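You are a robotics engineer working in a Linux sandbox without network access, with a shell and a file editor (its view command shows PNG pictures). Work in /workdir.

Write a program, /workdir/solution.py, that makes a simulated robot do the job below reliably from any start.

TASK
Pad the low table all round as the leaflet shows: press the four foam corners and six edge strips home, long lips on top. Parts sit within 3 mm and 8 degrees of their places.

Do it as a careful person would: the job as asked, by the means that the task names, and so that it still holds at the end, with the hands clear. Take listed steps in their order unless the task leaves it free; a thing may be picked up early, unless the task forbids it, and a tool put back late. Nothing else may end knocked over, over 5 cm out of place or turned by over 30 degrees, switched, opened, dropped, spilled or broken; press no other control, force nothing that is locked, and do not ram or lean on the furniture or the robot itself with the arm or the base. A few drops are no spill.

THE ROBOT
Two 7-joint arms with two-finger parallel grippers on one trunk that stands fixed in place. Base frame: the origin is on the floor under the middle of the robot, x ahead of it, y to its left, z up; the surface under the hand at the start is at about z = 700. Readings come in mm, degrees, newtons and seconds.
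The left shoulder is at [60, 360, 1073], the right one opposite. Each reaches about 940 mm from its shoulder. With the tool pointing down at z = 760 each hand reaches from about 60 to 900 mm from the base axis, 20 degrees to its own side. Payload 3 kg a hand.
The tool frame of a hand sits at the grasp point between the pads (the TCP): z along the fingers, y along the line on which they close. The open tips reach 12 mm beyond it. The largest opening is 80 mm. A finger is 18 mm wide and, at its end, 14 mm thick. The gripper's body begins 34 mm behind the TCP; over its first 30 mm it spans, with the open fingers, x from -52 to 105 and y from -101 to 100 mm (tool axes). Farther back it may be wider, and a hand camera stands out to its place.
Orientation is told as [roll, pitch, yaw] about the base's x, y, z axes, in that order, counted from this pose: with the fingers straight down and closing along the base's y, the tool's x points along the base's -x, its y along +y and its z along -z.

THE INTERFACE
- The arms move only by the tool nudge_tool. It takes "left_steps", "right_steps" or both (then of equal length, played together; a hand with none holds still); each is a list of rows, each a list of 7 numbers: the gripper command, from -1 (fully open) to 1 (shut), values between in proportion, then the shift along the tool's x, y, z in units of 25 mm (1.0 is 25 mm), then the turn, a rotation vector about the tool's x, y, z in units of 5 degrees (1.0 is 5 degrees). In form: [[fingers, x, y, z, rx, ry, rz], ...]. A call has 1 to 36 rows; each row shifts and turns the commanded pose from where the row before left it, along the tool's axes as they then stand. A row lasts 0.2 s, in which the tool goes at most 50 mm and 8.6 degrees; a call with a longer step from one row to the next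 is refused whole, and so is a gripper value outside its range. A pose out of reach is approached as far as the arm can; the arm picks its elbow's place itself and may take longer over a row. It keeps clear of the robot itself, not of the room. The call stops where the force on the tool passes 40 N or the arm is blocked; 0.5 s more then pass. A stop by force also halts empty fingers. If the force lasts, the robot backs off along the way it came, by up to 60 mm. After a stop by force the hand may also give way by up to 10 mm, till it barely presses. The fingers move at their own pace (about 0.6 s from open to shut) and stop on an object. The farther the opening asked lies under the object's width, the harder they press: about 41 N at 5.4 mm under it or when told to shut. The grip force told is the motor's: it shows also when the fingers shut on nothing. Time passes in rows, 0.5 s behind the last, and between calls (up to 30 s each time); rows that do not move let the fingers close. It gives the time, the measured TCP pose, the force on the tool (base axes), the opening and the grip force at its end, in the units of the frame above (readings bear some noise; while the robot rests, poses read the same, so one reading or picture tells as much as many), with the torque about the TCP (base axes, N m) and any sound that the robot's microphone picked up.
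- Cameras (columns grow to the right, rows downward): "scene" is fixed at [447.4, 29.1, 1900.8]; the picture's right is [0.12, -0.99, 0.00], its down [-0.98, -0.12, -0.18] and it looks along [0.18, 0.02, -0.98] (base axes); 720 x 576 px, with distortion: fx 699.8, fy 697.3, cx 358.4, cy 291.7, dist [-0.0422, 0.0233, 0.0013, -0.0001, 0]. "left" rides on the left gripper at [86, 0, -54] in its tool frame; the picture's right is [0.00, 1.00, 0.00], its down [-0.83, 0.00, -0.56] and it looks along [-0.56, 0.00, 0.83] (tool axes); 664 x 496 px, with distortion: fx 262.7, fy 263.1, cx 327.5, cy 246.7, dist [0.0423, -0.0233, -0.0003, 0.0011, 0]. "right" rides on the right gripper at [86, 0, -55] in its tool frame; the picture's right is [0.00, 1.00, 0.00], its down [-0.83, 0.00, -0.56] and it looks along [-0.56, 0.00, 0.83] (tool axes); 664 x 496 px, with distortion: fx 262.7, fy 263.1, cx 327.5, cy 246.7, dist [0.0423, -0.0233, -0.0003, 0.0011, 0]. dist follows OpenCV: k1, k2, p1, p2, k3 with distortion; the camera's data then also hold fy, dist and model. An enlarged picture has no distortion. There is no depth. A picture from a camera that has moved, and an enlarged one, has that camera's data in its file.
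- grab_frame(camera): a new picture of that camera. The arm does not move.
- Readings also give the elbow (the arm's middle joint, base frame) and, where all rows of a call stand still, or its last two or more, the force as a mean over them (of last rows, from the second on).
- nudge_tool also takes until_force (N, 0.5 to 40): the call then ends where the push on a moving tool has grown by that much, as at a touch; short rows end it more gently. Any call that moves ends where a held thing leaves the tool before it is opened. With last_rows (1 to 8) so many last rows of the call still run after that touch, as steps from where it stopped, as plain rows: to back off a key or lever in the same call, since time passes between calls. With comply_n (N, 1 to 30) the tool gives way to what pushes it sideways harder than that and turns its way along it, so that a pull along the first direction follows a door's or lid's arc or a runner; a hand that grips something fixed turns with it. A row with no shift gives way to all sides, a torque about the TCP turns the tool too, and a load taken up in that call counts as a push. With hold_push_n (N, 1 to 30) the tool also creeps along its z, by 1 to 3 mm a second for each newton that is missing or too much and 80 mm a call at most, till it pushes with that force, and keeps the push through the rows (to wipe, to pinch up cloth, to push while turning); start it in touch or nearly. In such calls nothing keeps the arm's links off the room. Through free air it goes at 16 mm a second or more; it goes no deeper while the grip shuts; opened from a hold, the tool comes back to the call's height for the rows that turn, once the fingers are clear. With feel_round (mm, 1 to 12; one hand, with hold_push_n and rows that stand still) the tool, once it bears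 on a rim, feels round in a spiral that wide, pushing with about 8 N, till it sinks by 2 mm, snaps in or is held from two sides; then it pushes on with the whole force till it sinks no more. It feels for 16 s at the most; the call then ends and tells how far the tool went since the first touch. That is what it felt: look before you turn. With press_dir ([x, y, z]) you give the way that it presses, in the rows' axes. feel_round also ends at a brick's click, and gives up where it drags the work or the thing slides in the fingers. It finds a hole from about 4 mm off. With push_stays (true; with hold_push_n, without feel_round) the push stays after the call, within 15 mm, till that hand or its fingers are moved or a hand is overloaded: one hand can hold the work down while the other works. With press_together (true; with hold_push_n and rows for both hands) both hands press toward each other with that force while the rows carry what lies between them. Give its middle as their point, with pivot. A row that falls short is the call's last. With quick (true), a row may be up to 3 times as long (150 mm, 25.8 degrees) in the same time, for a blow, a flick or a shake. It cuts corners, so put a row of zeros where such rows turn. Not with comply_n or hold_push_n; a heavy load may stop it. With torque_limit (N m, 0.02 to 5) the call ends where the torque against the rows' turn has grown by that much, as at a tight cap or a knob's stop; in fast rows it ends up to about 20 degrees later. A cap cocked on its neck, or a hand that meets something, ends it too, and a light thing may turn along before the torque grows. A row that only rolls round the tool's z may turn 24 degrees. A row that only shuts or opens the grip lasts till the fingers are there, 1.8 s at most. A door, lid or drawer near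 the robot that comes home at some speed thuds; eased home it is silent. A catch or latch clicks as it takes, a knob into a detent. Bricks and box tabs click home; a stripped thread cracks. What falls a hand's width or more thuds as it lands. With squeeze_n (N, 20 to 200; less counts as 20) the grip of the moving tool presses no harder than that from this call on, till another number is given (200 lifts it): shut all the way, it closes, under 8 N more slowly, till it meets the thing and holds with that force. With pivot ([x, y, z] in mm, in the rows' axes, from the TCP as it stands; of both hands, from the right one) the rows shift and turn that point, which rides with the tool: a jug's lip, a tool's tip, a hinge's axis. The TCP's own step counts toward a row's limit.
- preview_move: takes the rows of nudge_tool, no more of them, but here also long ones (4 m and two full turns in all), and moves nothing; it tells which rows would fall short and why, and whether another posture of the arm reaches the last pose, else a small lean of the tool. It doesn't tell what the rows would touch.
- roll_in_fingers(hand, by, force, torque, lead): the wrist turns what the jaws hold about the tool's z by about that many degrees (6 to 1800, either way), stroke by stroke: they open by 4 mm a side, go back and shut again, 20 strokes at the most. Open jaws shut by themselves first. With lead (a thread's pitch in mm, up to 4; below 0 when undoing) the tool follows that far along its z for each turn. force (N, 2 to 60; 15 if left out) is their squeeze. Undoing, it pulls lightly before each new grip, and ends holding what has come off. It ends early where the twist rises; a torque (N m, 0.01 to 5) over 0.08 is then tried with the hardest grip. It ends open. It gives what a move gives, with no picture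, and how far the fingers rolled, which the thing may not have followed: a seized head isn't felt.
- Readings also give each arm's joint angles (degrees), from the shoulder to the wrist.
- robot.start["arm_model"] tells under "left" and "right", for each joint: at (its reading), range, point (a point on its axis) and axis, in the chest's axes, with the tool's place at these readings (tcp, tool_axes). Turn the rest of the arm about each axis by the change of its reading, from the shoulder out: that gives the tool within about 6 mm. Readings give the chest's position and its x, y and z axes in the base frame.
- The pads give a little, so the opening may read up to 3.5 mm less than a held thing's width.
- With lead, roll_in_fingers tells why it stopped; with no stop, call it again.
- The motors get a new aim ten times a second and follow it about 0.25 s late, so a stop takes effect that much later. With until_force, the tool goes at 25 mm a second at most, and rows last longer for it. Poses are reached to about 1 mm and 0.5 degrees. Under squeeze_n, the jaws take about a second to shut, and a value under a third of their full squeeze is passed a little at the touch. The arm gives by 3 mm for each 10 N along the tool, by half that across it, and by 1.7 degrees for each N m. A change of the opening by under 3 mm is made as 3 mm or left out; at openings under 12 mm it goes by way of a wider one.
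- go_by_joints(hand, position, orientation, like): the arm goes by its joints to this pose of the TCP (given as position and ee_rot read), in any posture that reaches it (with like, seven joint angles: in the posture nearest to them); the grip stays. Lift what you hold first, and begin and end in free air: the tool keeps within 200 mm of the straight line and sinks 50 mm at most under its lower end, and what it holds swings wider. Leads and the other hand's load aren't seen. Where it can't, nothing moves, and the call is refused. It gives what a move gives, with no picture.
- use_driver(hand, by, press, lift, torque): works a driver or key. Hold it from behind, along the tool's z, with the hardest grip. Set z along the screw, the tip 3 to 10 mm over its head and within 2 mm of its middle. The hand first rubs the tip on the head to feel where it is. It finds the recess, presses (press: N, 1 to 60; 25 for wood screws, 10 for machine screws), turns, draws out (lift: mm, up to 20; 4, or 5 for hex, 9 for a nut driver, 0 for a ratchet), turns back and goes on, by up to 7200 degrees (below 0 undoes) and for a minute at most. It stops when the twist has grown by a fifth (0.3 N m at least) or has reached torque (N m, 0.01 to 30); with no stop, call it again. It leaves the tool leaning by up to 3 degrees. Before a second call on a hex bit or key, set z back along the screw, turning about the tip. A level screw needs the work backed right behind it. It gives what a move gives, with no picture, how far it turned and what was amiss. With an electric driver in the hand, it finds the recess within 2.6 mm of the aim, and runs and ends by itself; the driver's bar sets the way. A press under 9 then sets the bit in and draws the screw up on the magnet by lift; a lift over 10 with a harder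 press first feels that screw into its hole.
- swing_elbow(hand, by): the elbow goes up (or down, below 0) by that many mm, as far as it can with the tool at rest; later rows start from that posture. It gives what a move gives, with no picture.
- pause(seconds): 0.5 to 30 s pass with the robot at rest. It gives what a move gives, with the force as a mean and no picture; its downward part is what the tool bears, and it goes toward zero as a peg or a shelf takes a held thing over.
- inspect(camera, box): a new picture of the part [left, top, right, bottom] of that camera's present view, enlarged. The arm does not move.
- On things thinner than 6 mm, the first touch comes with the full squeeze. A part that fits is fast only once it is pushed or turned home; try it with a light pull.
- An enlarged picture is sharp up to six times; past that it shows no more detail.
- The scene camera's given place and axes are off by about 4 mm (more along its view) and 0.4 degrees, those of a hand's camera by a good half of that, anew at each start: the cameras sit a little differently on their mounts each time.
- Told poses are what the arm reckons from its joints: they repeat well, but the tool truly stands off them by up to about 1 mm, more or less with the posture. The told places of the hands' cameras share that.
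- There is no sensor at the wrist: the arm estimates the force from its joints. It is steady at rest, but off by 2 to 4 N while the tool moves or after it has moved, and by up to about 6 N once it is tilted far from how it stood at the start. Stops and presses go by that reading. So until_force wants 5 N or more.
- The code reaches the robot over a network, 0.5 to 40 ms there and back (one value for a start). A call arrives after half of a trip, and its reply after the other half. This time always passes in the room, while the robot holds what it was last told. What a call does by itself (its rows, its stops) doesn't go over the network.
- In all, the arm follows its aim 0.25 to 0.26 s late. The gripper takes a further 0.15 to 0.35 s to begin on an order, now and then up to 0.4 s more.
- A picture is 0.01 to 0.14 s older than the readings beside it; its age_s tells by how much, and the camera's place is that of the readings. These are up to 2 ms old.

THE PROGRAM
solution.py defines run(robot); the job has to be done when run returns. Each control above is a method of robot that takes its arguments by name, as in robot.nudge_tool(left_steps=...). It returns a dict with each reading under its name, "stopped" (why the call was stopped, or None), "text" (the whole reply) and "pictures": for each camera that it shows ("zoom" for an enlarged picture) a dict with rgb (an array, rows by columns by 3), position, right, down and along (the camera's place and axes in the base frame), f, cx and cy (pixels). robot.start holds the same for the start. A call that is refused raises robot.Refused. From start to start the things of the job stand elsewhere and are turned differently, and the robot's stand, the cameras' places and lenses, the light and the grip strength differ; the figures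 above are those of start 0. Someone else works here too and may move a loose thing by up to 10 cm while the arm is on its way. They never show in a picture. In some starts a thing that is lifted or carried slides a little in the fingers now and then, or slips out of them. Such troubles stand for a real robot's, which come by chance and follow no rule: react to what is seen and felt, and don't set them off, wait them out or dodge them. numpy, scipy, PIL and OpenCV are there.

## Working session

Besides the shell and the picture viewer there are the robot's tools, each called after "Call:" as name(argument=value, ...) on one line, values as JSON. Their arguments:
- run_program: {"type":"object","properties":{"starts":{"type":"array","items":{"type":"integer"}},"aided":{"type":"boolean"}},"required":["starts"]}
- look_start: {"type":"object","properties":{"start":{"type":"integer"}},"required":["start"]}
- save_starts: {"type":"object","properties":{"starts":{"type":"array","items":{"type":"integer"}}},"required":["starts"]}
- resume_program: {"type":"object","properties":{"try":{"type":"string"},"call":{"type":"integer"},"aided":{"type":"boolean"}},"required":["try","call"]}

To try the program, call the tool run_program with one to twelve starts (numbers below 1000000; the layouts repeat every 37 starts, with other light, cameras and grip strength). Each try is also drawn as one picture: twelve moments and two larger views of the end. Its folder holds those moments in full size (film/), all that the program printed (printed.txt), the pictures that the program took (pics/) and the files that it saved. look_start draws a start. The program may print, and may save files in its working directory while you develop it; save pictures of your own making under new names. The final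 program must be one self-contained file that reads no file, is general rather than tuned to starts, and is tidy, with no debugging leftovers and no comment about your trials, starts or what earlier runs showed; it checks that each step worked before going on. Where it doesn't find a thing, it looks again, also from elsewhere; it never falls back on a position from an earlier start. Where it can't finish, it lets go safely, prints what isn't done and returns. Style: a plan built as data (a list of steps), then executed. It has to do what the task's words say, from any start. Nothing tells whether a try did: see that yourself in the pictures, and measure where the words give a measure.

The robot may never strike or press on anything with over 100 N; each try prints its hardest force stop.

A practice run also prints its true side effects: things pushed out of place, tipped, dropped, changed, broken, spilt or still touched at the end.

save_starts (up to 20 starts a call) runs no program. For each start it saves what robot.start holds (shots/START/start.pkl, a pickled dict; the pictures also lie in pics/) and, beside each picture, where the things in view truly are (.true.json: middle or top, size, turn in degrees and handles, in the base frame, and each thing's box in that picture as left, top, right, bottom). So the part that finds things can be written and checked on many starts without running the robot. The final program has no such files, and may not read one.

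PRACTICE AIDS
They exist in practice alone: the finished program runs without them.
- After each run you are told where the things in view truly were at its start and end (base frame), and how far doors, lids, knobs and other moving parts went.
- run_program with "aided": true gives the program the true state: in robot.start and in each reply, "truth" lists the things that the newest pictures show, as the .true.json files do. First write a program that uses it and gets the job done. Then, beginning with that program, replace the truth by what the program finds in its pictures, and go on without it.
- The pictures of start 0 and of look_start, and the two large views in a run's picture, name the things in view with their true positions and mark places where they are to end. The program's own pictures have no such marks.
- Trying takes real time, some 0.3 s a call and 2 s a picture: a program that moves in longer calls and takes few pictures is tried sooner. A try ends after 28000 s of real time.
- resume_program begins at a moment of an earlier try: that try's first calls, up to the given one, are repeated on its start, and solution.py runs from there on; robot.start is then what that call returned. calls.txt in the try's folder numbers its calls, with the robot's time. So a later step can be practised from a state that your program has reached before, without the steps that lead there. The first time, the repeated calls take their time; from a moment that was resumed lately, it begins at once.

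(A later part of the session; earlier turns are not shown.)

```bash
cd /workdir; cat src/j_job.py
```

```text
# ---------------------------------------------------------------- the job

# Places for the left hand's camera (mirrored for the right one), with the hand's yaw and pitch.
LOOKOUTS = [((600, 350, 1220), 0, 24), ((740, 480, 1130), -80, 14), ((520, 250, 1200), -50, 40),
            ((480, 430, 1120), -30, 5)]
LIP_OVER = {"strip": 18.0, "corner": 23.0}  # how far out the long lip lies over the top, the short one not yet under it
FIRMEST_PUSH = 30.0
PLAIN = {"strip": 0.96, "corner": 0.8}  # the share of its outline that fits when it is plain how a guard lies
HOOKED = 6.0  # this near to its seat a guard hangs on the edge by itself


def lookout(hand, eye, yaw, pitch):
    side = hand.arm.side
    return shift(*np.multiply(eye, (1, side, 1))) @ turn("z", yaw * side) @ turn("y", pitch) @ FINGERS_DOWN @ shift(-86, 0, 54)


class Job:
    def __init__(self, robot):
        self.body = Body(robot)
        self.hands = self.body.hands
        self.room = Room(self.body)
        self.seats = leaflet()
        self.filled = {}
        self.hooked = {}
        self.worker = None
        self.block = None
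        self.home = None

    @property
    def table(self):
        return self.room.table

    @property
    def loose(self):
        return self.room.carried_by(None)

    @property
    def held(self):
        return next((guard for guard in self.room.guards if guard.carrier in self.hands), None)

    @property
    def open_seats(self):
        return [seat for seat in self.seats if seat not in self.filled]

    # ---- getting about

    def check(self, arrived):
        if not arrived:
            raise Trouble(self.body.last_stop)

    def move(self, hand, *poses, **options):
        self.check(hand.go(*poses, **options))

    def try_travel(self, hand, goal):
        """Takes the hand to the goal if there is a free way, and tells whether there was."""
        cruise = self.table.pose[2, 3] + 95 if self.table else BENCH + 400
        way = plan_route(hand, goal, cruise, self.room.things)
        if way is not None:
            self.check(hand.follow(way))
        return way is not None

    def travel(self, hand, goal):
        for in_the_way in (self.body.other(hand), hand):
            if self.try_travel(hand, goal):
                return
            self.park(in_the_way)
        if not self.try_travel(hand, goal):
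            raise Trouble(f"the {hand.name} hand has no free way")

    def park(self, hand):
        """Takes the hand out to its own side, with the elbow up."""
        side = hand.arm.side
        goal = shift(560, 500 * side, 1080) @ turn("z", -65 * side) @ FINGERS_DOWN
        if not self.try_travel(hand, goal):
            self.move(hand, raised(hand.pose, np.clip(goal[2, 3] - hand.pose[2, 3], 0, 180)))
        joints = hand.arm.reach(goal)[0][0]
        if np.abs(hand.joints - joints).max() > np.radians(25):
            self.check(hand.go_by_joints(goal, joints))

    # ---- looking round

    def look_round(self, places):
        """Takes pictures from one lookout after the other until the table and all guards are found."""
        views = []
        for place in places:
            for hand in self.hands:
                hand.asked = hand.asked if self.room.carried_by(hand) else 80
                self.travel(hand, lookout(hand, *place))
            views += [self.room.look(hand) for hand in self.hands]
            yield views

    def survey(self):
        for views in self.look_round(LOOKOUTS):
            for view in views[-2:]:
                view.learn_cast()
            if self.room.find_table(views):
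                break
        else:
            raise Trouble("the table is nowhere to be seen")
        views = views + [self.align(hand) for hand in self.hands]
        mounts = {camera: (0.3,) * 6 for camera in self.room.cameras.values()}
        fit({self.table: (10, 10, 10, 4, 4, 4), **mounts}, views, self.room.things)
        self.home = self.table.pose
        self.room.find_guards(views)
        fit({**{thing: (5, 5, 5, 1.5, 1.5, 3) for thing in [self.table, *self.loose]}, **mounts}, views, self.room.things, (4, 2))
        if any(map(self.room.missing, WANTED)):
            self.search()
        self.room.turn_strips_alike()
        self.room.keep_off_leaflet()

    def align(self, hand):
        """Shows the camera its own open fingers against the table's top."""
        for pose in backdrop_poses(hand, self.table)[:3]:
            self.travel(hand, pose)
            view = self.room.look(hand)
            aligned = align_camera(view)
            self.park(hand)
            if aligned:
                return view
            view.camera.pose = shift()
        raise Trouble(f"the {hand.name} camera does not see its own fingers")

    def search(self):
        """Finds the table and the loose guards anew."""
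        for views in self.look_round(LOOKOUTS):
            if self.room.find_table(views):
                for guard in self.loose:
                    if not self.room.refit(guard, views, (3, 3, 3, 1, 1, 3), (6, 3, 2)):
                        self.room.guards.remove(guard)
                self.room.find_guards(views)
                if not any(map(self.room.missing, WANTED)):
                    return

    # ---- carrying the table

    def carry_table(self, goal):
        """Lifts the table between both hands and sets it down at the goal."""
        poses = list(bearing_poses(self.table.pose, self.filled))
        outward = [unit((pose - self.table.pose)[:3, 3] * (1, 1, 0)) for pose in poses]
        for hand, pose, way in zip(self.hands, poses, outward):
            hand.asked = 70
            self.travel(hand, shift(*20 * way + 70 * UP) @ pose)
        before = self.table.pose
        if not self.room.find_table([self.room.look(hand) for hand in self.hands]) or gap(before, self.table.pose)[0] > 8:
            raise Trouble("the table is not where it was")
        for hand, pose, way in zip(self.hands, poses, outward):
            self.move(hand, shift(*20 * way) @ pose, step=8, until_force=12)
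        unloaded = [hand.force for hand in self.hands]
        try:
            self.both([shift(*-21.5 * way) for way in outward], step=3)
            if min((hand.force - free) @ way for hand, free, way in zip(self.hands, unloaded, outward)) < 4:
                raise Trouble("the hands have not met the table's edges")
            self.both([shift(z=55)] * 2, step=5)
            across = goal @ inverse(self.table.pose)
            self.both([across] * 2, step=8, pivot=self.table.pose)
            self.table.pose = goal
            outward = [across[:3, :3] @ way for way in outward]
            self.both([shift(z=-71)] * 2, step=4)
        finally:
            self.both([shift(*22 * way) for way in outward], step=3)
            self.both([shift(z=130)] * 2, step=30)
        if not self.room.find_table([self.room.look(hand) for hand in self.hands]):
            raise Trouble("the table is not where it was set down")

    def both(self, motions, step, pivot=shift()):
        """Moves both hands at once, each by its motion in the base frame."""
        count = int(np.ceil(max(gap(hand.pose, motion @ hand.pose)[0] for hand, motion in zip(self.hands, motions)) / step))
        self.check(self.body.play({
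            hand: [between(pivot, motion @ pivot, (k + 1) / count) @ inverse(pivot) @ hand.pose for k in range(count)]
            for hand, motion in zip(self.hands, motions)}))

    def move_table(self, asides):
        """Carries the table to where the work goes best, and tells whether that is a new place."""
        guards = [guard for guard in self.loose if not self.room.on_top(guard.pose)]
        goal = best_work_place(self.hands, self.open_seats, guards, self.table, self.room.fixtures, asides)
        elsewhere = max(gap(goal, self.table.pose)) > 1
        if elsewhere:
            self.carry_table(goal)
        return elsewhere

    def bring_within_reach(self):
        sides = [guard.pose[1, 3] for guard in self.loose]
        off_centre = 0.4 * (min(sides) + max(sides)) - self.table.pose[1, 3]
        self.move_table([off_centre * (abs(off_centre) > 25)])

    def put_table_back(self):
        if not self.open_seats and out_of_place(self.table.pose, self.home):
            yaw = wrap(heading(self.home[:, 0]) - heading(self.table.pose[:, 0]))
            self.carry_table(moved(self.table.pose, (self.home - self.table.pose)[:3, 3] * (1, 1, 0), yaw))
            if out_of_place(self.table.pose, self.home):
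                raise Trouble("the table is not back in its place")

    # ---- taking a guard

    def choose(self, seat):
        """The hand, the guard and the grip for this seat, and whether the guard is set down on the way; or None."""
        fixed = [thing for thing in self.room.things if thing not in self.loose]
        now = {(hand, guard): rate_pick(hand, guard, self.room.things) + RELAY * (not self.room.on_top(guard.pose))
               for hand, guard in itertools.product(self.hands, self.loose)}
        later = {pair: rate_pick(*pair, fixed) for pair in now}
        cost, *choice = share_out(self.hands, self.open_seats, self.loose, self.table, self.room.fixtures,
                                  lambda each, *pair: (now if each is seat else later)[pair])[0]
        if cost < OUT_OF_QUESTION:
            return choice
        for guard in self.loose:
            if guard.kind == seat.kind and all(np.isinf(now[hand, guard]).all() for hand in self.hands):
                found = best_hold(self.hands, guard, self.table, self.room.things)
                if found:
                    return found[0], guard, found[1], True
        return None

    def close_ups(self, hand, guard, grip):
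        """Pictures of the guard from the camera's side of the grip, and then from the opposite side."""
        tool, strip = guard.pose @ grip.pose, guard.kind == "strip"
        options = list(itertools.product((70, 35, 0) if strip else [0], (0, 20, -20), (0, 25)))
        reached = False
        for yaw in heading(tool[:, 1]) + np.array([-90, 90]):
            poses = [shift(*guard.pose[:3, 3] + 145 * UP) @ turn("z", yaw) @ shift(-beyond) @ turn("x", lean)
                     @ turn("y", pitch) @ FINGERS_DOWN for beyond, lean, pitch in options]
            poses = [pose for pose, cost in zip(poses, ease(hand, poses, self.room.things, 80)[1]) if cost < 0.7]
            if poses and self.try_travel(hand, poses[0]):
                reached = True
                yield self.room.look(hand)
        if not reached:
            yield self.room.look(hand)

    def examine(self, hand, guard, grip):
        """Looks at the guard until it is plain how it lies; returns a picture, and whether it lies as was thought."""
        self.travel(hand, raised(guard.pose @ grip.pose, 135))
        views, found = [], []
        for view in self.close_ups(hand, guard, grip):
            views.append(view)
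            fits = self.room.identify(guard.kind, guard.pose, [view], instead_of=guard)
            found += fits
            if fits and fits[0][0] > PLAIN[guard.kind] and all(fits[0][0] > share + 0.08 for share, _ in fits[1:]):
                break
        if not found:
            self.room.guards.remove(guard)
            raise Trouble(f"the {guard.kind} is not where it was")
        before = guard.pose
        guard.pose = max(found, key=lambda each: each[0] + 0.04 * (gap(each[1].pose, before)[1] < 25))[1].pose
        return views[0], gap(guard.pose, before)[1] < 25

    def fetch(self, seat):
        """Lifts a guard for this seat; returns it, and whether it has to be set down on the way."""
        for _ in range(6):
            choice = self.choose(seat)
            if choice:
                hand, guard, grip, relayed = choice
                hand.asked = grip.opening
                view, as_thought = self.examine(hand, guard, grip)
                if as_thought:
                    self.pick(hand, guard, grip, view)
                    return guard, relayed
            elif not (any(guard.kind == seat.kind for guard in self.loose) and self.move_table((-45, 45, -100, 100, -170, 170))):
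                break
        raise Trouble(f"no {seat.kind} can be brought there")

    def pick(self, hand, guard, grip, view):
        if gap(hand.pose, guard.pose @ grip.pose)[1] > 45:
            self.travel(hand, raised(guard.pose @ grip.pose, 135))
        self.move(hand, raised(guard.pose @ grip.pose, 135), raised(guard.pose @ grip.pose, 35))
        if not self.room.refit(guard, [view, self.room.look(hand)], (8, 8, 8, 1.5, 1.5, 6)):
            self.room.guards.remove(guard)
            raise Trouble(f"the {guard.kind} is not where it was")
        self.close_on(hand, guard, grip, raised(guard.pose @ grip.pose, 22))
        guard.carrier, guard.pose, guard.grip = hand, inverse(grip.pose), grip
        self.move(hand, raised(hand.pose, 20), step=5)
        self.move(hand, raised(hand.pose, 70))
        self.feel_grip(guard)

    def close_on(self, hand, guard, grip, near):
        goal = guard.place @ grip.pose
        if hand.go(near, goal, step=5, until_force=10):
            hand.settle(goal, until_force=10)
        if gap(hand.pose, goal)[0] > 3:
            hand.go(near, step=5)
            raise Trouble(f"the fingers do not get round the {guard.kind}")
        hand.squeeze_to(grip.width - SQUEEZE[guard.kind])

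    def hand_over(self, guard, others):
        """Gives a guard to the other hand, which takes it by the long lip."""
        giver, taker = guard.carrier, self.body.other(guard.carrier)
        cost, meeting, grip = plan_handover(giver, guard.grip, guard.kind, self.table, others)
        if np.isinf(cost):
            raise Trouble(f"the {guard.kind} cannot be turned upright")
        taker.asked = grip.opening
        self.park(taker)
        self.travel(giver, meeting @ inverse(guard.pose))
        self.check_grip(guard, self.room.look(giver))
        self.travel(taker, guard.place @ grip.pose @ shift(z=-STAND_OFF))
        views = [self.room.look(taker)]
        self.move(taker, guard.place @ grip.pose @ shift(z=-50), step=12)
        if not self.room.refit(guard, views + [self.room.look(taker)], (3, 3, 3, 4, 4, 4), (20, 10, 5, 3, 2)):
            raise Trouble(f"the {guard.kind} is not seen in the fingers")
        self.close_on(taker, guard, grip, guard.place @ grip.pose @ shift(z=-35))
        giver.open_to(guard.grip.opening)
        guard.carrier, guard.pose, guard.grip = taker, inverse(grip.pose), grip
        taker.squeeze_to(taker.asked)
        self.move(giver, giver.pose @ shift(z=-STAND_OFF), step=10)
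        self.park(giver)
        self.check_grip(guard, self.room.look(taker))

    def feel_grip(self, guard):
        if guard.carrier.lost_hold():
            raise Trouble(f"the {guard.kind} is not in the fingers")

    def check_grip(self, guard, view):
        self.feel_grip(guard)
        self.room.refit(guard, [view], (3, 3, 3, 6, 6, 6), (20, 10, 5, 3, 2))

    def let_go(self, guard, carrier, pose):
        hand = guard.carrier
        hand.open_to(guard.grip.opening)
        guard.carrier, guard.pose = carrier, pose
        self.move(hand, raised(hand.pose, HOVER), step=15)

    def set_down(self, guard):
        """Stands the guard on the table's top, so that it can be taken from there to the next seat."""
        spots = np.array(spots_on(self.table, guard.kind))
        others = [thing for thing in self.room.things if thing is not guard]
        if np.isinf(rate_spots(guard.carrier, spots, guard.kind, inverse(guard.pose), others)).all():
            self.hand_over(guard, others)
        hand = guard.carrier
        cost = rate_spots(hand, spots, guard.kind, inverse(guard.pose), others)
        spots, cost = spots[np.isfinite(cost)], cost[np.isfinite(cost)]
        if not len(spots):
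            raise Trouble(f"there is no room to set the {guard.kind} down")
        seat = next(seat for seat in self.open_seats if seat.kind == guard.kind)
        cost += rate_onward(self.hands, spots, seat, self.table, self.room.fixtures, others)
        cost += [(gap(guard.place, spot)[1] / 150) ** 2 for spot in spots]
        spot = spots[cost.argmin()]
        self.travel(hand, raised(spot @ inverse(guard.pose), 45))
        self.check_grip(guard, self.room.look(hand))
        goal = spot @ inverse(guard.pose)
        self.move(hand, raised(goal, 12), step=10)
        hand.go(raised(goal, 0.5), step=3, until_force=5)
        self.let_go(guard, None, guard.place)

    # ---- pressing it on

    def aim(self, guard, seat, out, up):
        return seat.at(self.table, out, up) @ shift(y=seat.leeway) @ inverse(guard.pose)

    def best_block(self, hand, blocks, other_postures):
        things = [thing for thing in self.room.things if thing.carrier not in self.hands]
        cost = rate_blocks(hand, blocks, other_postures, self.table, things).max(axis=0)
        if not np.isfinite(cost.min()):
            raise Trouble(f"there is no room for the {hand.name} hand at the table's edge")
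        return blocks[cost.argmin()]

    def take_places(self, worker, poses, seat):
        """Brings the working hand to the last of its poses, and the other hand over the opposite edge."""
        backer = self.body.other(worker)
        block = self.best_block(backer, seat.blocks, worker.arm.reach(poses)[0])
        backer.asked = block.opening
        places = [(backer, block.at(self.table, 8, HOVER)), (worker, poses[-1])]
        for first, second in (places, places[::-1]):
            self.travel(*first)
            if self.try_travel(*second):
                break
            self.park(first[0])
        else:
            raise Trouble("the hands are in each other's way")
        views = [self.room.look(backer), self.room.look(worker)]
        for guard in self.room.carried_by(worker):
            self.check_grip(guard, views[1])
        self.follow_table(views, 20)
        return block, views[1]

    def start_backing(self, hand, block):
        """Sets the fingers behind the edge, so that the table cannot slide away from a push."""
        self.block = hand, block
        self.move(hand, block.at(self.table, 8, 35))
        self.move(hand, block.at(self.table, 8), block.at(self.table, 2), step=5, until_force=10)
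        hand.settle(block.at(self.table))

    def stop_backing(self):
        (hand, block), self.block = self.block, None
        self.move(hand, shift(*8 * self.table.pose[:3, :3] @ block.outward) @ hand.pose, step=4)
        self.move(hand, raised(hand.pose, HOVER))

    def follow_table(self, views, within):
        before = self.table.pose
        if not self.room.find_table(views) or gap(before, self.table.pose)[0] > within:
            raise Trouble("the table is not where it was")

    def line_up(self, guard, seat, view):
        """Brings the long lip over the table's top, correcting by a picture at each stop."""
        hand, outside = guard.carrier, OUTSIDE[seat.kind]
        views, before = [view], self.table.pose
        for out, high in ((outside, True), (outside, False), (outside - 11, False), (LIP_OVER[seat.kind], False)):
            if finger_gap(guard) < -3.5:
                raise Trouble(f"the {seat.kind} has tipped in the fingers")
            pose = self.aim(guard, seat, out, 25 if high else max(2.5, 1.5 - finger_gap(guard)))
            self.move(hand, pose, step=12 if high else 5, until_force=10)
            if not high:
                hand.settle(pose, until_force=10)
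            views.append(self.room.look(hand))
            self.check_grip(guard, views[-1])
            self.table.pose = before
            if not self.room.refit(self.table, views, (4, 4, 1.5, 0.5, 0.5, 1.5), focus=seat.at(self.table)[:3, 3]):
                raise Trouble("the table has moved")

    def rest_on_top(self, hand, goal):
        """Lowers the long lip until it bears lightly on the table's top."""
        free, up = hand.force, self.table.pose[:3, 2]
        hand.go(goal, step=1, until_force=10)
        for _ in range(4):
            lacking = 4.0 - (hand.force - free) @ up
            if abs(lacking) < 2.2:
                break
            hand.go(shift(*-0.28 * lacking * up) @ hand.pose)
        return free

    def push_home(self, hand, goal, way, free):
        """Pushes to the goal and on until a snap is heard or the push is firm; then eases off, lest the table jumps."""
        hand.go(shift(*((goal - hand.pose)[:3, 3] @ way - 9) * way) @ hand.pose, step=1.5, until_force=12)
        for _ in range(30):
            far = (hand.pose - goal)[:3, 3] @ way > 12
            if self.snapped or far or hand.lost_hold() or (free - hand.force) @ way > FIRMEST_PUSH:
                break
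            hand.go(shift(*1.5 * way) @ hand.pose, step=0.8)
        for _ in range(4):
            push = (free - hand.force) @ way
            if push < 9:
                break
            hand.go(shift(*-0.3 * (push - 3) * way) @ hand.pose, step=2)

    @property
    def snapped(self):
        return any("snap" in sound for sound in self.body.sounds)

    def bring_to(self, seat):
        """Brings a guard, firmly held, over the seat; returns it, the other hand's block and a picture."""
        for _ in range(4):
            guard, relayed = self.fetch(seat)
            if not relayed:
                stops = ((0, 0), (OUTSIDE[seat.kind], 0), (OUTSIDE[seat.kind], HOVER))
                block, view = self.take_places(guard.carrier, [self.aim(guard, seat, *stop) for stop in stops], seat)
                if not slid(guard):
                    return guard, block, view
            self.set_down(guard)
        raise Trouble(f"the {seat.kind} keeps sliding in the fingers")

    def offer(self, seat):
        """Pushes a guard onto the table's edge and lets go of it."""
        guard, block, view = self.bring_to(seat)
        hand, way = guard.carrier, seat.at(self.table)[:3, 0]
        self.start_backing(self.body.other(hand), block)
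        self.body.sounds.clear()
        try:
            self.line_up(guard, seat, view)
            free = self.rest_on_top(hand, self.aim(guard, seat, LIP_OVER[seat.kind], 0))
            self.push_home(hand, self.aim(guard, seat, 0, 0), way, free)
            if not self.snapped and not hand.lost_hold():
                view = self.room.look(hand)
                self.check_grip(guard, view)
                seen = self.room.refit(self.table, [view], (6, 6, 2, 1, 1, 3), (25, 12, 6, 3, 2), seat.at(self.table)[:3, 3])
                if not seen or gap(guard.place, seat.at(self.table))[0] > HOOKED:
                    raise Trouble(f"the {seat.kind} does not go onto the edge")
        except Trouble:
            hand.go(shift(*((self.aim(guard, seat, OUTSIDE[seat.kind], 0) - hand.pose)[:3, 3] @ way) * way) @ hand.pose, step=3)
            raise
        (self.filled if self.snapped else self.hooked)[seat] = guard
        self.let_go(guard, self.table, seat.pose)
        return hand

    def press(self, seat, hand):
        """Presses a guard that hangs on the edge home with the empty fingers."""
        guard, way = self.hooked[seat], seat.at(self.table)[:3, 0]
        presses = blocks_behind(seat.kind, seat.pose, table_with(Thing("table", shift()), [*seat.earlier, seat]))
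        press = self.best_block(hand, presses, [self.body.other(hand).joints])
        hand.asked = press.opening
        if not self.block:
            block, _ = self.take_places(hand, [press.at(self.table), press.at(self.table, 16, HOVER)], seat)
            self.start_backing(self.body.other(hand), block)
        elif not self.try_travel(hand, press.at(self.table, 16, HOVER)):
            raise Trouble("the hands are in each other's way")
        view = self.room.look(hand)
        self.follow_table([view], 25)
        if not self.room.refit(guard, [view], (6, 4, 3, 4, 8, 4)):
            self.room.guards.remove(self.hooked.pop(seat))
            raise Trouble(f"the {seat.kind} has come off the edge")
        self.move(hand, press.at(self.table, 16, 35))
        self.move(hand, press.at(self.table, 16), step=5, until_force=10)
        self.push_home(hand, press.at(self.table, -1.2), way, hand.force)
        if self.snapped:
            self.filled[seat], guard.pose = self.hooked.pop(seat), seat.pose
        self.move(hand, shift(*-10 * way) @ hand.pose, step=4)
        self.move(hand, raised(hand.pose, HOVER))
        if not self.snapped:
            raise Trouble(f"the {seat.kind} has not snapped on")

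    def pad(self, seat):
        for hand in self.hands:
            if abs(np.degrees(hand.joints[2])) > 35 and not self.room.carried_by(hand):
                self.park(hand)
        if seat not in self.filled and seat not in self.hooked:
            self.worker = self.offer(seat)
        if seat in self.hooked:
            self.press(seat, self.worker)
        if self.block:
            self.stop_backing()
        self.follow_table([self.room.look(self.worker)], 25)

    # ---- ending a step that went wrong, and the job

    def free_hands(self):
        if self.block:
            self.stop_backing()
        for hand in self.hands:
            if hand.lost_hold():
                hand.open_to(80)
                self.room.guards = [guard for guard in self.room.guards if guard.carrier is not hand]
        if self.held:
            self.set_down(self.held)

    def recover(self):
        self.free_hands()
        if self.table:
            self.search()

    def lay_on_top(self):
        """Lays a guard that cannot be stood upright on the table's top as it is held."""
        guard = self.held
        if guard:
            hand = guard.carrier
            over_middle = shift(*(self.table.pose - guard.place)[:3, 3]) @ hand.pose
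            self.travel(hand, raised(over_middle, 120))
            hand.go(raised(over_middle, 15), step=5, until_force=6)
            self.let_go(guard, None, guard.place)

    def give_up(self):
        for step in (self.free_hands, self.lay_on_top, self.withdraw):
            try:
                step()
            except Trouble as trouble:
                print(f"while giving up: {trouble}")

    def withdraw(self):
        for hand in self.hands:
            self.park(hand)


def run(robot):
    job = Job(robot)
    plan = [("find the table and the guards", job.survey, ()),
            ("bring the table within reach", job.bring_within_reach, ()),
            *((f"press on {seat.name}", job.pad, (seat,)) for seat in job.seats),
            ("put the table back", job.put_table_back, ()),
            ("take the hands away", job.withdraw, ())]
    for number, (what, step, arguments) in enumerate(plan):
        for attempt in range(5):
            try:
                if attempt:
                    job.recover()
                step(*arguments)
                break
            except Trouble as trouble:
                print(f"{what}: {trouble}")
        else:
            job.give_up()
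            print("Not done:", "; ".join(what for what, *_ in plan[number:]))
            return
```

```bash
cd /workdir; cat src/a_geometry.py src/b_arms.py src/c_body.py src/d_things.py
```

```text
"""Pads a low table with four foam corners and six foam edge strips.

Lengths are in mm, angles in degrees, forces in N; poses are 4 x 4 matrices.
A guard's frame has its origin in the middle of its bounding box, x towards
the mouth of its slot and z towards its long lip.  The table's frame lies in
the middle of its top, x along the long sides and z up.
"""
import itertools
from dataclasses import dataclass, field

import cv2
import numpy as np
from scipy.optimize import least_squares, linear_sum_assignment
from scipy.spatial import ConvexHull
from scipy.spatial.distance import cdist
from scipy.spatial.transform import Rotation

UP = np.array([0.0, 0.0, 1.0])


# ---------------------------------------------------------------- poses

def shift(x=0.0, y=0.0, z=0.0):
    pose = np.eye(4)
    pose[:3, 3] = x, y, z
    return pose


def turn(axis, degrees):
    if isinstance(axis, str):
        axis = np.eye(3)["xyz".index(axis)]
    pose = np.eye(4)
    pose[:3, :3] = Rotation.from_rotvec(np.radians(degrees) * unit(axis)).as_matrix()
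    return pose


def twist(step):
    """The pose of a shift (mm) followed by a rotation vector (radians)."""
    pose = shift(*step[:3])
    pose[:3, :3] = Rotation.from_rotvec(step[3:6]).as_matrix()
    return pose


def untwist(pose):
    return np.r_[pose[:3, 3], Rotation.from_matrix(pose[:3, :3]).as_rotvec()]


def inverse(pose):
    back = np.eye(4)
    back[:3, :3] = pose[:3, :3].T
    back[:3, 3] = -pose[:3, :3].T @ pose[:3, 3]
    return back


def apply(pose, points):
    return np.asarray(points, float) @ pose[:3, :3].T + pose[:3, 3]


def unit(vector):
    vector = np.asarray(vector, float)
    return vector / np.maximum(np.linalg.norm(vector, axis=-1, keepdims=True), 1e-9)


def gap(a, b):
    """How far two poses lie apart, in mm and in degrees."""
    step = untwist(inverse(a) @ b)
    return np.linalg.norm(step[:3]), np.degrees(np.linalg.norm(step[3:]))


def heading(vector):
    return np.degrees(np.arctan2(vector[1], vector[0]))


def wrap(degrees):
    return (degrees + 180.0) % 360.0 - 180.0


FINGERS_DOWN = turn("y", 180)


# ---------------------------------------------------------------- the arms and what they may hit

FINGERTIP = 12.0


def box_points(low, high, spacing):
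    """Points spread over the faces of a box."""
    axes = [np.linspace(a, b, int(np.ceil((b - a) / spacing)) + 1) for a, b in zip(low, high)]
    grid = np.array(list(itertools.product(*axes)))
    return grid[(np.isclose(grid, low) | np.isclose(grid, high)).any(axis=1)]


def beads(start, end, radius):
    """Spheres (x, y, z, radius) along a line."""
    count = int(np.ceil(np.linalg.norm(np.subtract(end, start)) / (0.7 * radius))) + 1
    return np.c_[np.linspace(start, end, count), np.full(count, radius)]


def finger_pieces(opening):
    """Points on the boxes that make up both fingers, in the tool frame."""
    half = opening / 2
    finger = [box_points((-9, half, -6), (9, half + 14, FINGERTIP), 9),
              box_points((-10, half + 8, -34), (10, half + 26, -20), 10)]
    return finger + [piece * (1, -1, 1) for piece in finger]


def finger_shell(opening):
    return np.vstack(finger_pieces(opening))


# Points on the boxes that make up the gripper's body and its camera, in the tool frame.
HAND_PIECES = [box_points((-14, -102, -60), (14, 102, -34), 15), box_points((-31, -102, -100), (31, 102, -60), 21),
               box_points((-52, -16, -100), (-31, 16, -50), 17), box_points((68, -16, -76), (105, 16, -34), 15),
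               box_points((31, -10, -115), (70, 10, -65), 20)]
HAND_SHELL = np.vstack(HAND_PIECES)
HAND_BEADS = np.vstack([beads((0, -76, -67), (0, 76, -67), 40), beads((-30, 0, -75), (-30, 0, -76), 30),
                        beads((86, 0, -54), (45, 0, -100), 27), beads((0, -18, -12), (0, 18, -12), 28),
                        beads((0, 0, -125), (0, 0, -255), 52)])


class Arm:
    """Kinematics and a bead model of one arm; the methods take many postures at once."""

    def __init__(self, start, name):
        model = start["arm_model"][name]
        chest = shift(*start["chest position"])
        chest[:3, :3] = np.array(start["chest axes"]).T
        self.side = 1 if name == "left" else -1
        self.zero = np.radians(model["at"])
        self.low, self.high = np.radians(model["range"]).T
        self.points = apply(chest, model["point"])
        self.axes = unit(np.array(model["axis"]) @ chest[:3, :3].T)
        self.tool = shift(*model["tcp"])
        self.tool[:3, :3] = Rotation.from_matrix(np.array(model["tool_axes"]).T).as_matrix()
        self.tool = chest @ self.tool
        self.links, self.beads = self.make_beads()

    def make_beads(self):
        shoulder, _, upper, elbow, wrist, _, _ = self.points
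        forearm = unit(self.axes[4] * np.sign(self.axes[4] @ (wrist - elbow)))
        inward = -self.side * self.axes[5]
        flange = apply(self.tool, (0, 0, -207))
        grip = turn("z", 45 * self.side)
        handle = beads(apply(grip, (40, 0, -125)), apply(grip, (75, 0, -125)), 30)
        hand = np.vstack([HAND_BEADS, handle])
        groups = [(2, beads(shoulder, upper, 68)),
                  (3, beads(elbow - 50 * self.axes[3], elbow + 50 * self.axes[3], 66)),
                  (4, beads(wrist - 340 * forearm, wrist - 210 * forearm, 62)),
                  (4, beads(wrist - 190 * forearm + 45 * inward, wrist - 60 * forearm + 88 * inward, 40)),
                  (4, beads(wrist + 75 * inward, wrist + 10 * inward, 56)),
                  (5, beads(wrist, flange, 56)),
                  (6, np.c_[apply(self.tool, hand[:, :3]), hand[:, 3]])]
        return np.concatenate([[link] * len(group) for link, group in groups]), np.vstack([g for _, g in groups])

    def frames(self, joints):
        """How each link has moved from the model's posture."""
        turned = np.atleast_2d(joints) - self.zero
        steps = np.zeros(turned.shape + (4, 4))
        rotations = Rotation.from_rotvec((turned[..., None] * self.axes).reshape(-1, 3)).as_matrix()
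        steps[..., :3, :3] = rotations.reshape(turned.shape + (3, 3))
        steps[..., :3, 3] = self.points - np.einsum("njab,jb->nja", steps[..., :3, :3], self.points)
        steps[..., 3, 3] = 1
        for joint in range(1, 7):
            steps[:, joint] = steps[:, joint - 1] @ steps[:, joint]
        return steps

    def spheres(self, joints):
        frames = self.frames(joints)[:, self.links]
        return np.einsum("nbij,bj->nbi", frames[..., :3, :3], self.beads[:, :3]) + frames[..., :3, 3]

    def solve(self, poses, joints, rounds=25, elbow_up=1.0):
        """Postures near the given ones for these tool poses, and whether they get there."""
        poses = np.asarray(poses).reshape(-1, 4, 4)
        joints = np.array(np.broadcast_to(joints, (len(poses), 7)))
        for _ in range(rounds):
            frames = self.frames(joints)
            tools = frames[:, 6] @ self.tool
            spin = Rotation.from_matrix(poses[:, :3, :3] @ tools[:, :3, :3].transpose(0, 2, 1)).as_rotvec()
            error = np.c_[(poses[:, :3, 3] - tools[:, :3, 3]) / 300, spin]
            axes = np.einsum("njab,jb->nja", frames[..., :3, :3], self.axes)
            points = np.einsum("njab,jb->nja", frames[..., :3, :3], self.points) + frames[..., :3, 3]
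            columns = np.concatenate([np.cross(axes, tools[:, None, :3, 3] - points) / 300, axes], axis=2)
            jacobian = columns.transpose(0, 2, 1)
            back = columns @ np.linalg.inv(jacobian @ columns + 1e-3 * np.eye(6))
            pull = 0.2 * self.comfort(joints, elbow_up)
            step = pull + np.einsum("nij,nj->ni", back, error - np.einsum("nij,nj->ni", jacobian, pull))
            step /= np.maximum(1, np.abs(step).max(axis=1, keepdims=True) / 0.4)
            joints = np.clip(joints + step, self.low, self.high)
        return joints, np.linalg.norm(error, axis=1) < 0.008

    def reach(self, poses):
        """Postures for these tool poses, and how awkward each is: 0 at ease, 1 at a limit, inf out of reach."""
        poses = np.asarray(poses).reshape(-1, 4, 4)
        joints = np.tile(np.radians([0, 30, 0, 105, 0, 45, -45.0]), (len(poses), 1))
        way = poses[:, :3, 3] - self.points[0]
        joints[:, 0] = np.arctan2(way[:, 1], way[:, 0]) * self.axes[0, 2]
        frames = self.frames(joints)[:, 6]
        spin = poses[:, :3, :3] @ (frames @ self.tool)[:, :3, :3].transpose(0, 2, 1)
        joints[:, 6] += np.einsum("ni,ni->n", Rotation.from_matrix(spin).as_rotvec(), frames[:, :3, :3] @ self.axes[6])
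        joints, there = self.solve(poses, np.clip(joints, self.low, self.high))
        stretch = (80 - np.degrees(joints[:, 3])) / 45
        strain = np.maximum.reduce([stretch, (35 - self.slack(joints)) / 27, np.zeros(len(poses))]) ** 2
        return joints, np.where(there & (strain <= 1), strain, np.inf)

    def comfort(self, joints, elbow_up):
        """The way in which the arm would like its joints to go: elbow up, away from the stops."""
        margin = np.radians(15)
        pull = np.maximum(self.low + margin - joints, 0) - np.maximum(joints - self.high + margin, 0)
        pull[:, 2] -= elbow_up * joints[:, 2]
        return 2 * pull

    def slack(self, joints):
        """The least room that any joint has left, in degrees."""
        return np.degrees(np.minimum(joints - self.low, self.high - joints).min(axis=-1))


# ---------------------------------------------------------------- moving

class Trouble(Exception):
    """A step has not gone as planned."""


def between(a, b, share):
    """The pose that lies this share of the straight way from a to b."""
    return a @ twist(share * untwist(inverse(a) @ b))


def divide(poses, step, degrees):
    """The way through the poses, after the first one, cut into short pieces."""
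    way = []
    for a, b in zip(poses, poses[1:]):
        length, angle = gap(a, b)
        count = int(max(1, np.ceil(length / step), np.ceil(angle / degrees)))
        way += [between(a, b, (k + 1) / count) for k in range(count)]
    return way


def raised(pose, by):
    return shift(z=by) @ pose


class Body:
    """The robot's controls and its newest readings."""

    def __init__(self, robot):
        self.robot = robot
        self.reading = robot.start
        self.sounds = []
        self.last_stop = None
        self.hands = [Hand(self, "left"), Hand(self, "right")]

    def call(self, control, **arguments):
        try:
            self.reading = {**self.reading, **getattr(self.robot, control)(**arguments)}
        except self.robot.Refused as refusal:
            raise Trouble(f"{control} was refused: {refusal}") from refusal
        self.sounds += [line for line in self.reading["text"].splitlines() if line.startswith("heard")]
        self.last_stop = self.reading["stopped"] or self.last_stop
        return self.reading

    def play(self, ways, **options):
        """Takes the hands along equally long ways; tells whether they got to the end."""
        rows = {f"{hand.name}_steps": hand.rows(way) for hand, way in ways.items()}
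        for first in range(0, max(map(len, rows.values())), 36):
            piece = {name: steps[first:first + 36] for name, steps in rows.items()}
            if self.call("nudge_tool", **piece, **options)["stopped"]:
                return False
        return True

    def wait(self, seconds):
        self.call("pause", seconds=seconds)

    def other(self, hand):
        return self.hands[hand is self.hands[0]]


class Hand:
    def __init__(self, body, name):
        self.body, self.name = body, name
        self.arm = Arm(body.reading, name)
        self.asked = float(np.clip(self.opening, 0, 80))
        self.squeezing = False

    def read(self, what):
        return np.array(self.body.reading[f"{self.name}_{what}"], float)

    @property
    def pose(self):
        pose = shift(*self.read("position"))
        pose[:3, :3] = Rotation.from_euler("xyz", self.read("ee_rot"), degrees=True).as_matrix()
        return pose @ FINGERS_DOWN

    @property
    def joints(self):
        return np.radians(self.read("joint angles"))

    @property
    def force(self):
        return self.read("ft_force")

    @property
    def opening(self):
        return float(self.read("opening"))

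    def rows(self, way):
        steps = [untwist(inverse(a) @ b) for a, b in zip([self.pose] + way, way)]
        return [[1 - self.asked / 40, *map(float, s[:3] / 25), *map(float, np.degrees(s[3:]) / 5)] for s in steps]

    def lost_hold(self):
        """Whether squeezing fingers feel nothing; squashed foam lets the force flicker, so it is read more than once."""
        for _ in range(3):
            if not self.squeezing or self.read("gripper_force") > 0.9:
                return False
            self.body.wait(0.5)
        return True

    def follow(self, way, **options):
        """Goes along the way, and on after a stop for a load that has only stirred in the fingers."""
        for _ in range(5):
            if self.body.play({self: way}, **options):
                return True
            if "left the tool" not in self.body.last_stop or self.lost_hold():
                break
            reached = int(np.argmin([sum(gap(self.pose, pose)) for pose in way]))
            way = divide([self.pose, way[reached]], 20, 6) + way[reached + 1:]
        return False

    def go(self, *poses, step=30, **options):
        return self.follow(divide([self.pose, *poses], step, 8), **options)

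    def settle(self, pose, **options):
        """Takes out the last millimetre that the arm's joints leave."""
        for _ in range(4):
            length, angle = gap(self.pose, pose)
            if length < 0.4 and angle < 0.4 or not self.go(between(self.pose, pose, 0.8), **options):
                break

    def go_by_joints(self, pose, joints):
        angles = Rotation.from_matrix((pose @ inverse(FINGERS_DOWN))[:3, :3]).as_euler("xyz", degrees=True)
        return not self.body.call("go_by_joints", hand=self.name, position=pose[:3, 3].tolist(),
                                  orientation=angles.tolist(), like=np.degrees(joints).tolist())["stopped"]

    def open_to(self, width):
        self.asked, self.squeezing = float(np.clip(width, 0, 80)), False
        self.body.play({self: [self.pose]}, squeeze_n=20)

    def squeeze_to(self, width):
        """Shuts the fingers and waits until the foam has given way."""
        self.open_to(width)
        self.squeezing = True
        for _ in range(6):
            before = self.opening
            self.body.wait(0.5)
            if abs(self.opening - before) < 0.3 and self.opening < width + 4:
                break


# ---------------------------------------------------------------- the things of the job

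class Solid:
    """A union of convex pieces, each given by its corners."""

    def __init__(self, *pieces):
        hulls = [ConvexHull(piece) for piece in pieces]
        planes = [np.unique(hull.equations.round(4), axis=0) for hull in hulls]
        self.planes = np.array([np.resize(each, (max(map(len, planes)), 4)) for each in planes], np.float32)
        self.points = np.vstack([hull.points[hull.vertices] for hull in hulls])
        self.low, self.high = self.points.min(axis=0), self.points.max(axis=0)
        edges = [(hull.points[np.delete(hull.simplices[a], k)], hull.equations[[a, b]])
                 for hull in hulls for (a, k), b in np.ndenumerate(hull.neighbors)
                 if a < b and hull.equations[a, :3] @ hull.equations[b, :3] < 0.99999]
        self.edges, self.sides = map(np.array, zip(*edges))

    def hit(self, eye, rays):
        """How far along each ray the solid begins, and its normal there."""
        depth, normals = np.full(len(rays), np.inf), np.zeros((len(rays), 3))
        with np.errstate(divide="ignore", invalid="ignore"):
            ends = np.stack([(self.low - eye) / rays, (self.high - eye) / rays])
            near = np.flatnonzero(np.maximum(ends.min(axis=0).max(axis=1), 0) < ends.max(axis=0).min(axis=1))
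            slopes = np.tensordot(rays[near].astype(np.float32), self.planes[..., :3], (1, 2))
            crossings = -(self.planes @ np.append(eye, 1).astype(np.float32)) / slopes
        entries = np.where(slopes < 0, crossings, -np.inf)
        inside = entries.max(axis=2)
        inside[(inside > np.where(slopes > 0, crossings, np.inf).min(axis=2)) | (inside < 0)] = np.inf
        piece, each = inside.argmin(axis=1), np.arange(len(near))
        depth[near] = inside[each, piece]
        normals[near] = self.planes[piece, entries[each, piece].argmax(axis=1), :3]
        return depth, normals

    def distance(self, points):
        """About how far each point lies outside."""
        far = np.linalg.norm(np.maximum(np.maximum(self.low - points, points - self.high), 0), axis=-1)
        near = far < 15
        inside = np.tensordot(points[near], self.planes[..., :3], (1, 2)) + self.planes[..., 3]
        far[near] = np.maximum(inside.max(axis=2).min(axis=1), np.where(far[near] > 0, far[near], -np.inf))
        return far

    def outline(self, eye):
        """The edges on the pieces' outlines as seen from the eye, and the way out of the piece at each."""
        facing = self.sides @ np.append(eye, 1) > 0
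        chosen = facing[:, 0] != facing[:, 1]
        return self.edges[chosen], self.sides[chosen, :, :3].sum(axis=1)


# The section of the foam as three convex pieces; the first number grows towards the mouth.
SECTION = [[(-16.5, 5.9), (-14.3, 9.9), (-12.0, 12.8), (-9.8, 14.5), (-7.0, 15.9), (-3.7, 16.8), (0.3, 17.2),
            (4.2, 17.0), (8.5, 16.4), (12.4, 15.1), (16.5, 12.3), (17.2, 10.2), (15.9, 8.1), (13.8, 6.5), (8.6, 5.9)],
           [(-16.5, 5.9), (-17.2, 0.0), (-16.7, -5.9), (-6.5, -5.9), (-6.5, 5.9)],
           [(-16.7, -5.9), (-16.0, -9.6), (-14.2, -13.5), (-12.5, -16.1), (-10.4, -17.2), (2.1, -17.2), (3.6, -16.1),
            (5.0, -14.1), (5.7, -11.1), (5.0, -8.8), (3.3, -7.0), (1.0, -5.9)]]
FOAM = 34.4
STRIP_LENGTH, LEG_LENGTH = 139.0, 66.0
CORNER_TIP = -37.7
TOP_SIZE, TOP_ROUNDING = np.array([391.0, 250.5, 11.6]), 13.0
TABLE_HEIGHT = 146.0


def corner_piece(section, leg):
    """One convex piece of one leg, from its end face round to the mitre."""
    bend, points = 10.9, []
    for u, z in section:
        inset = u + FOAM / 2
        points.append((LEG_LENGTH, inset, z))
        if inset >= bend:
            points.append((inset, inset, z))
        else:
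            points += [(bend - (bend - inset) * np.sin(a), bend - (bend - inset) * np.cos(a), z)
                       for a in np.radians([0, 22.5, 45])]
    return apply(shift(CORNER_TIP) @ turn("z", 45), np.array(points) * (1, -1, 1)) * (1, leg, 1)


def table_top():
    arc = np.radians(np.linspace(0, 90, 5))
    quarter = TOP_SIZE[:2] / 2 - TOP_ROUNDING + TOP_ROUNDING * np.c_[np.cos(arc), np.sin(arc)]
    quarter = np.c_[quarter, np.full(5, TOP_SIZE[2] / 2)]
    return Solid(np.vstack([quarter * signs for signs in itertools.product((1, -1), repeat=3)]))


SOLIDS = {"strip": Solid(*[[(u, y * STRIP_LENGTH / 2, z) for u, z in piece for y in (1, -1)] for piece in SECTION]),
          "corner": Solid(*[corner_piece(piece, leg) for piece in SECTION for leg in (1, -1)]),
          "table": table_top(),
          "legs": Solid(box_points((-150, -85, TOP_SIZE[2] / 2 - TABLE_HEIGHT), (150, 85, 0), 300)),
          "leaflet": Solid([(x, y, z) for x, z in ((0, 0), (300, 0), (170, 260)) for y in (-220, 220)]),
          "floor": Solid(box_points((300, -2000, -100), (2000, 2000, 0), 4000))}


@dataclass(eq=False)
class Thing:
    """Something with a pose, which counts from what carries it: a hand, the table or the room."""
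    kind: str
    pose: np.ndarray
    carrier: object = None
    grip: object = None

    @property
    def colour(self):
        return {"table": "yellow", "strip": "pink", "corner": "pink"}.get(self.kind)

    @property
    def solid(self):
        return SOLIDS[self.kind]

    @property
    def upright(self):
        return self.place[2, 2] > 0.9

    @property
    def place(self):
        return self.pose if self.carrier is None else self.carrier.pose @ self.pose
```

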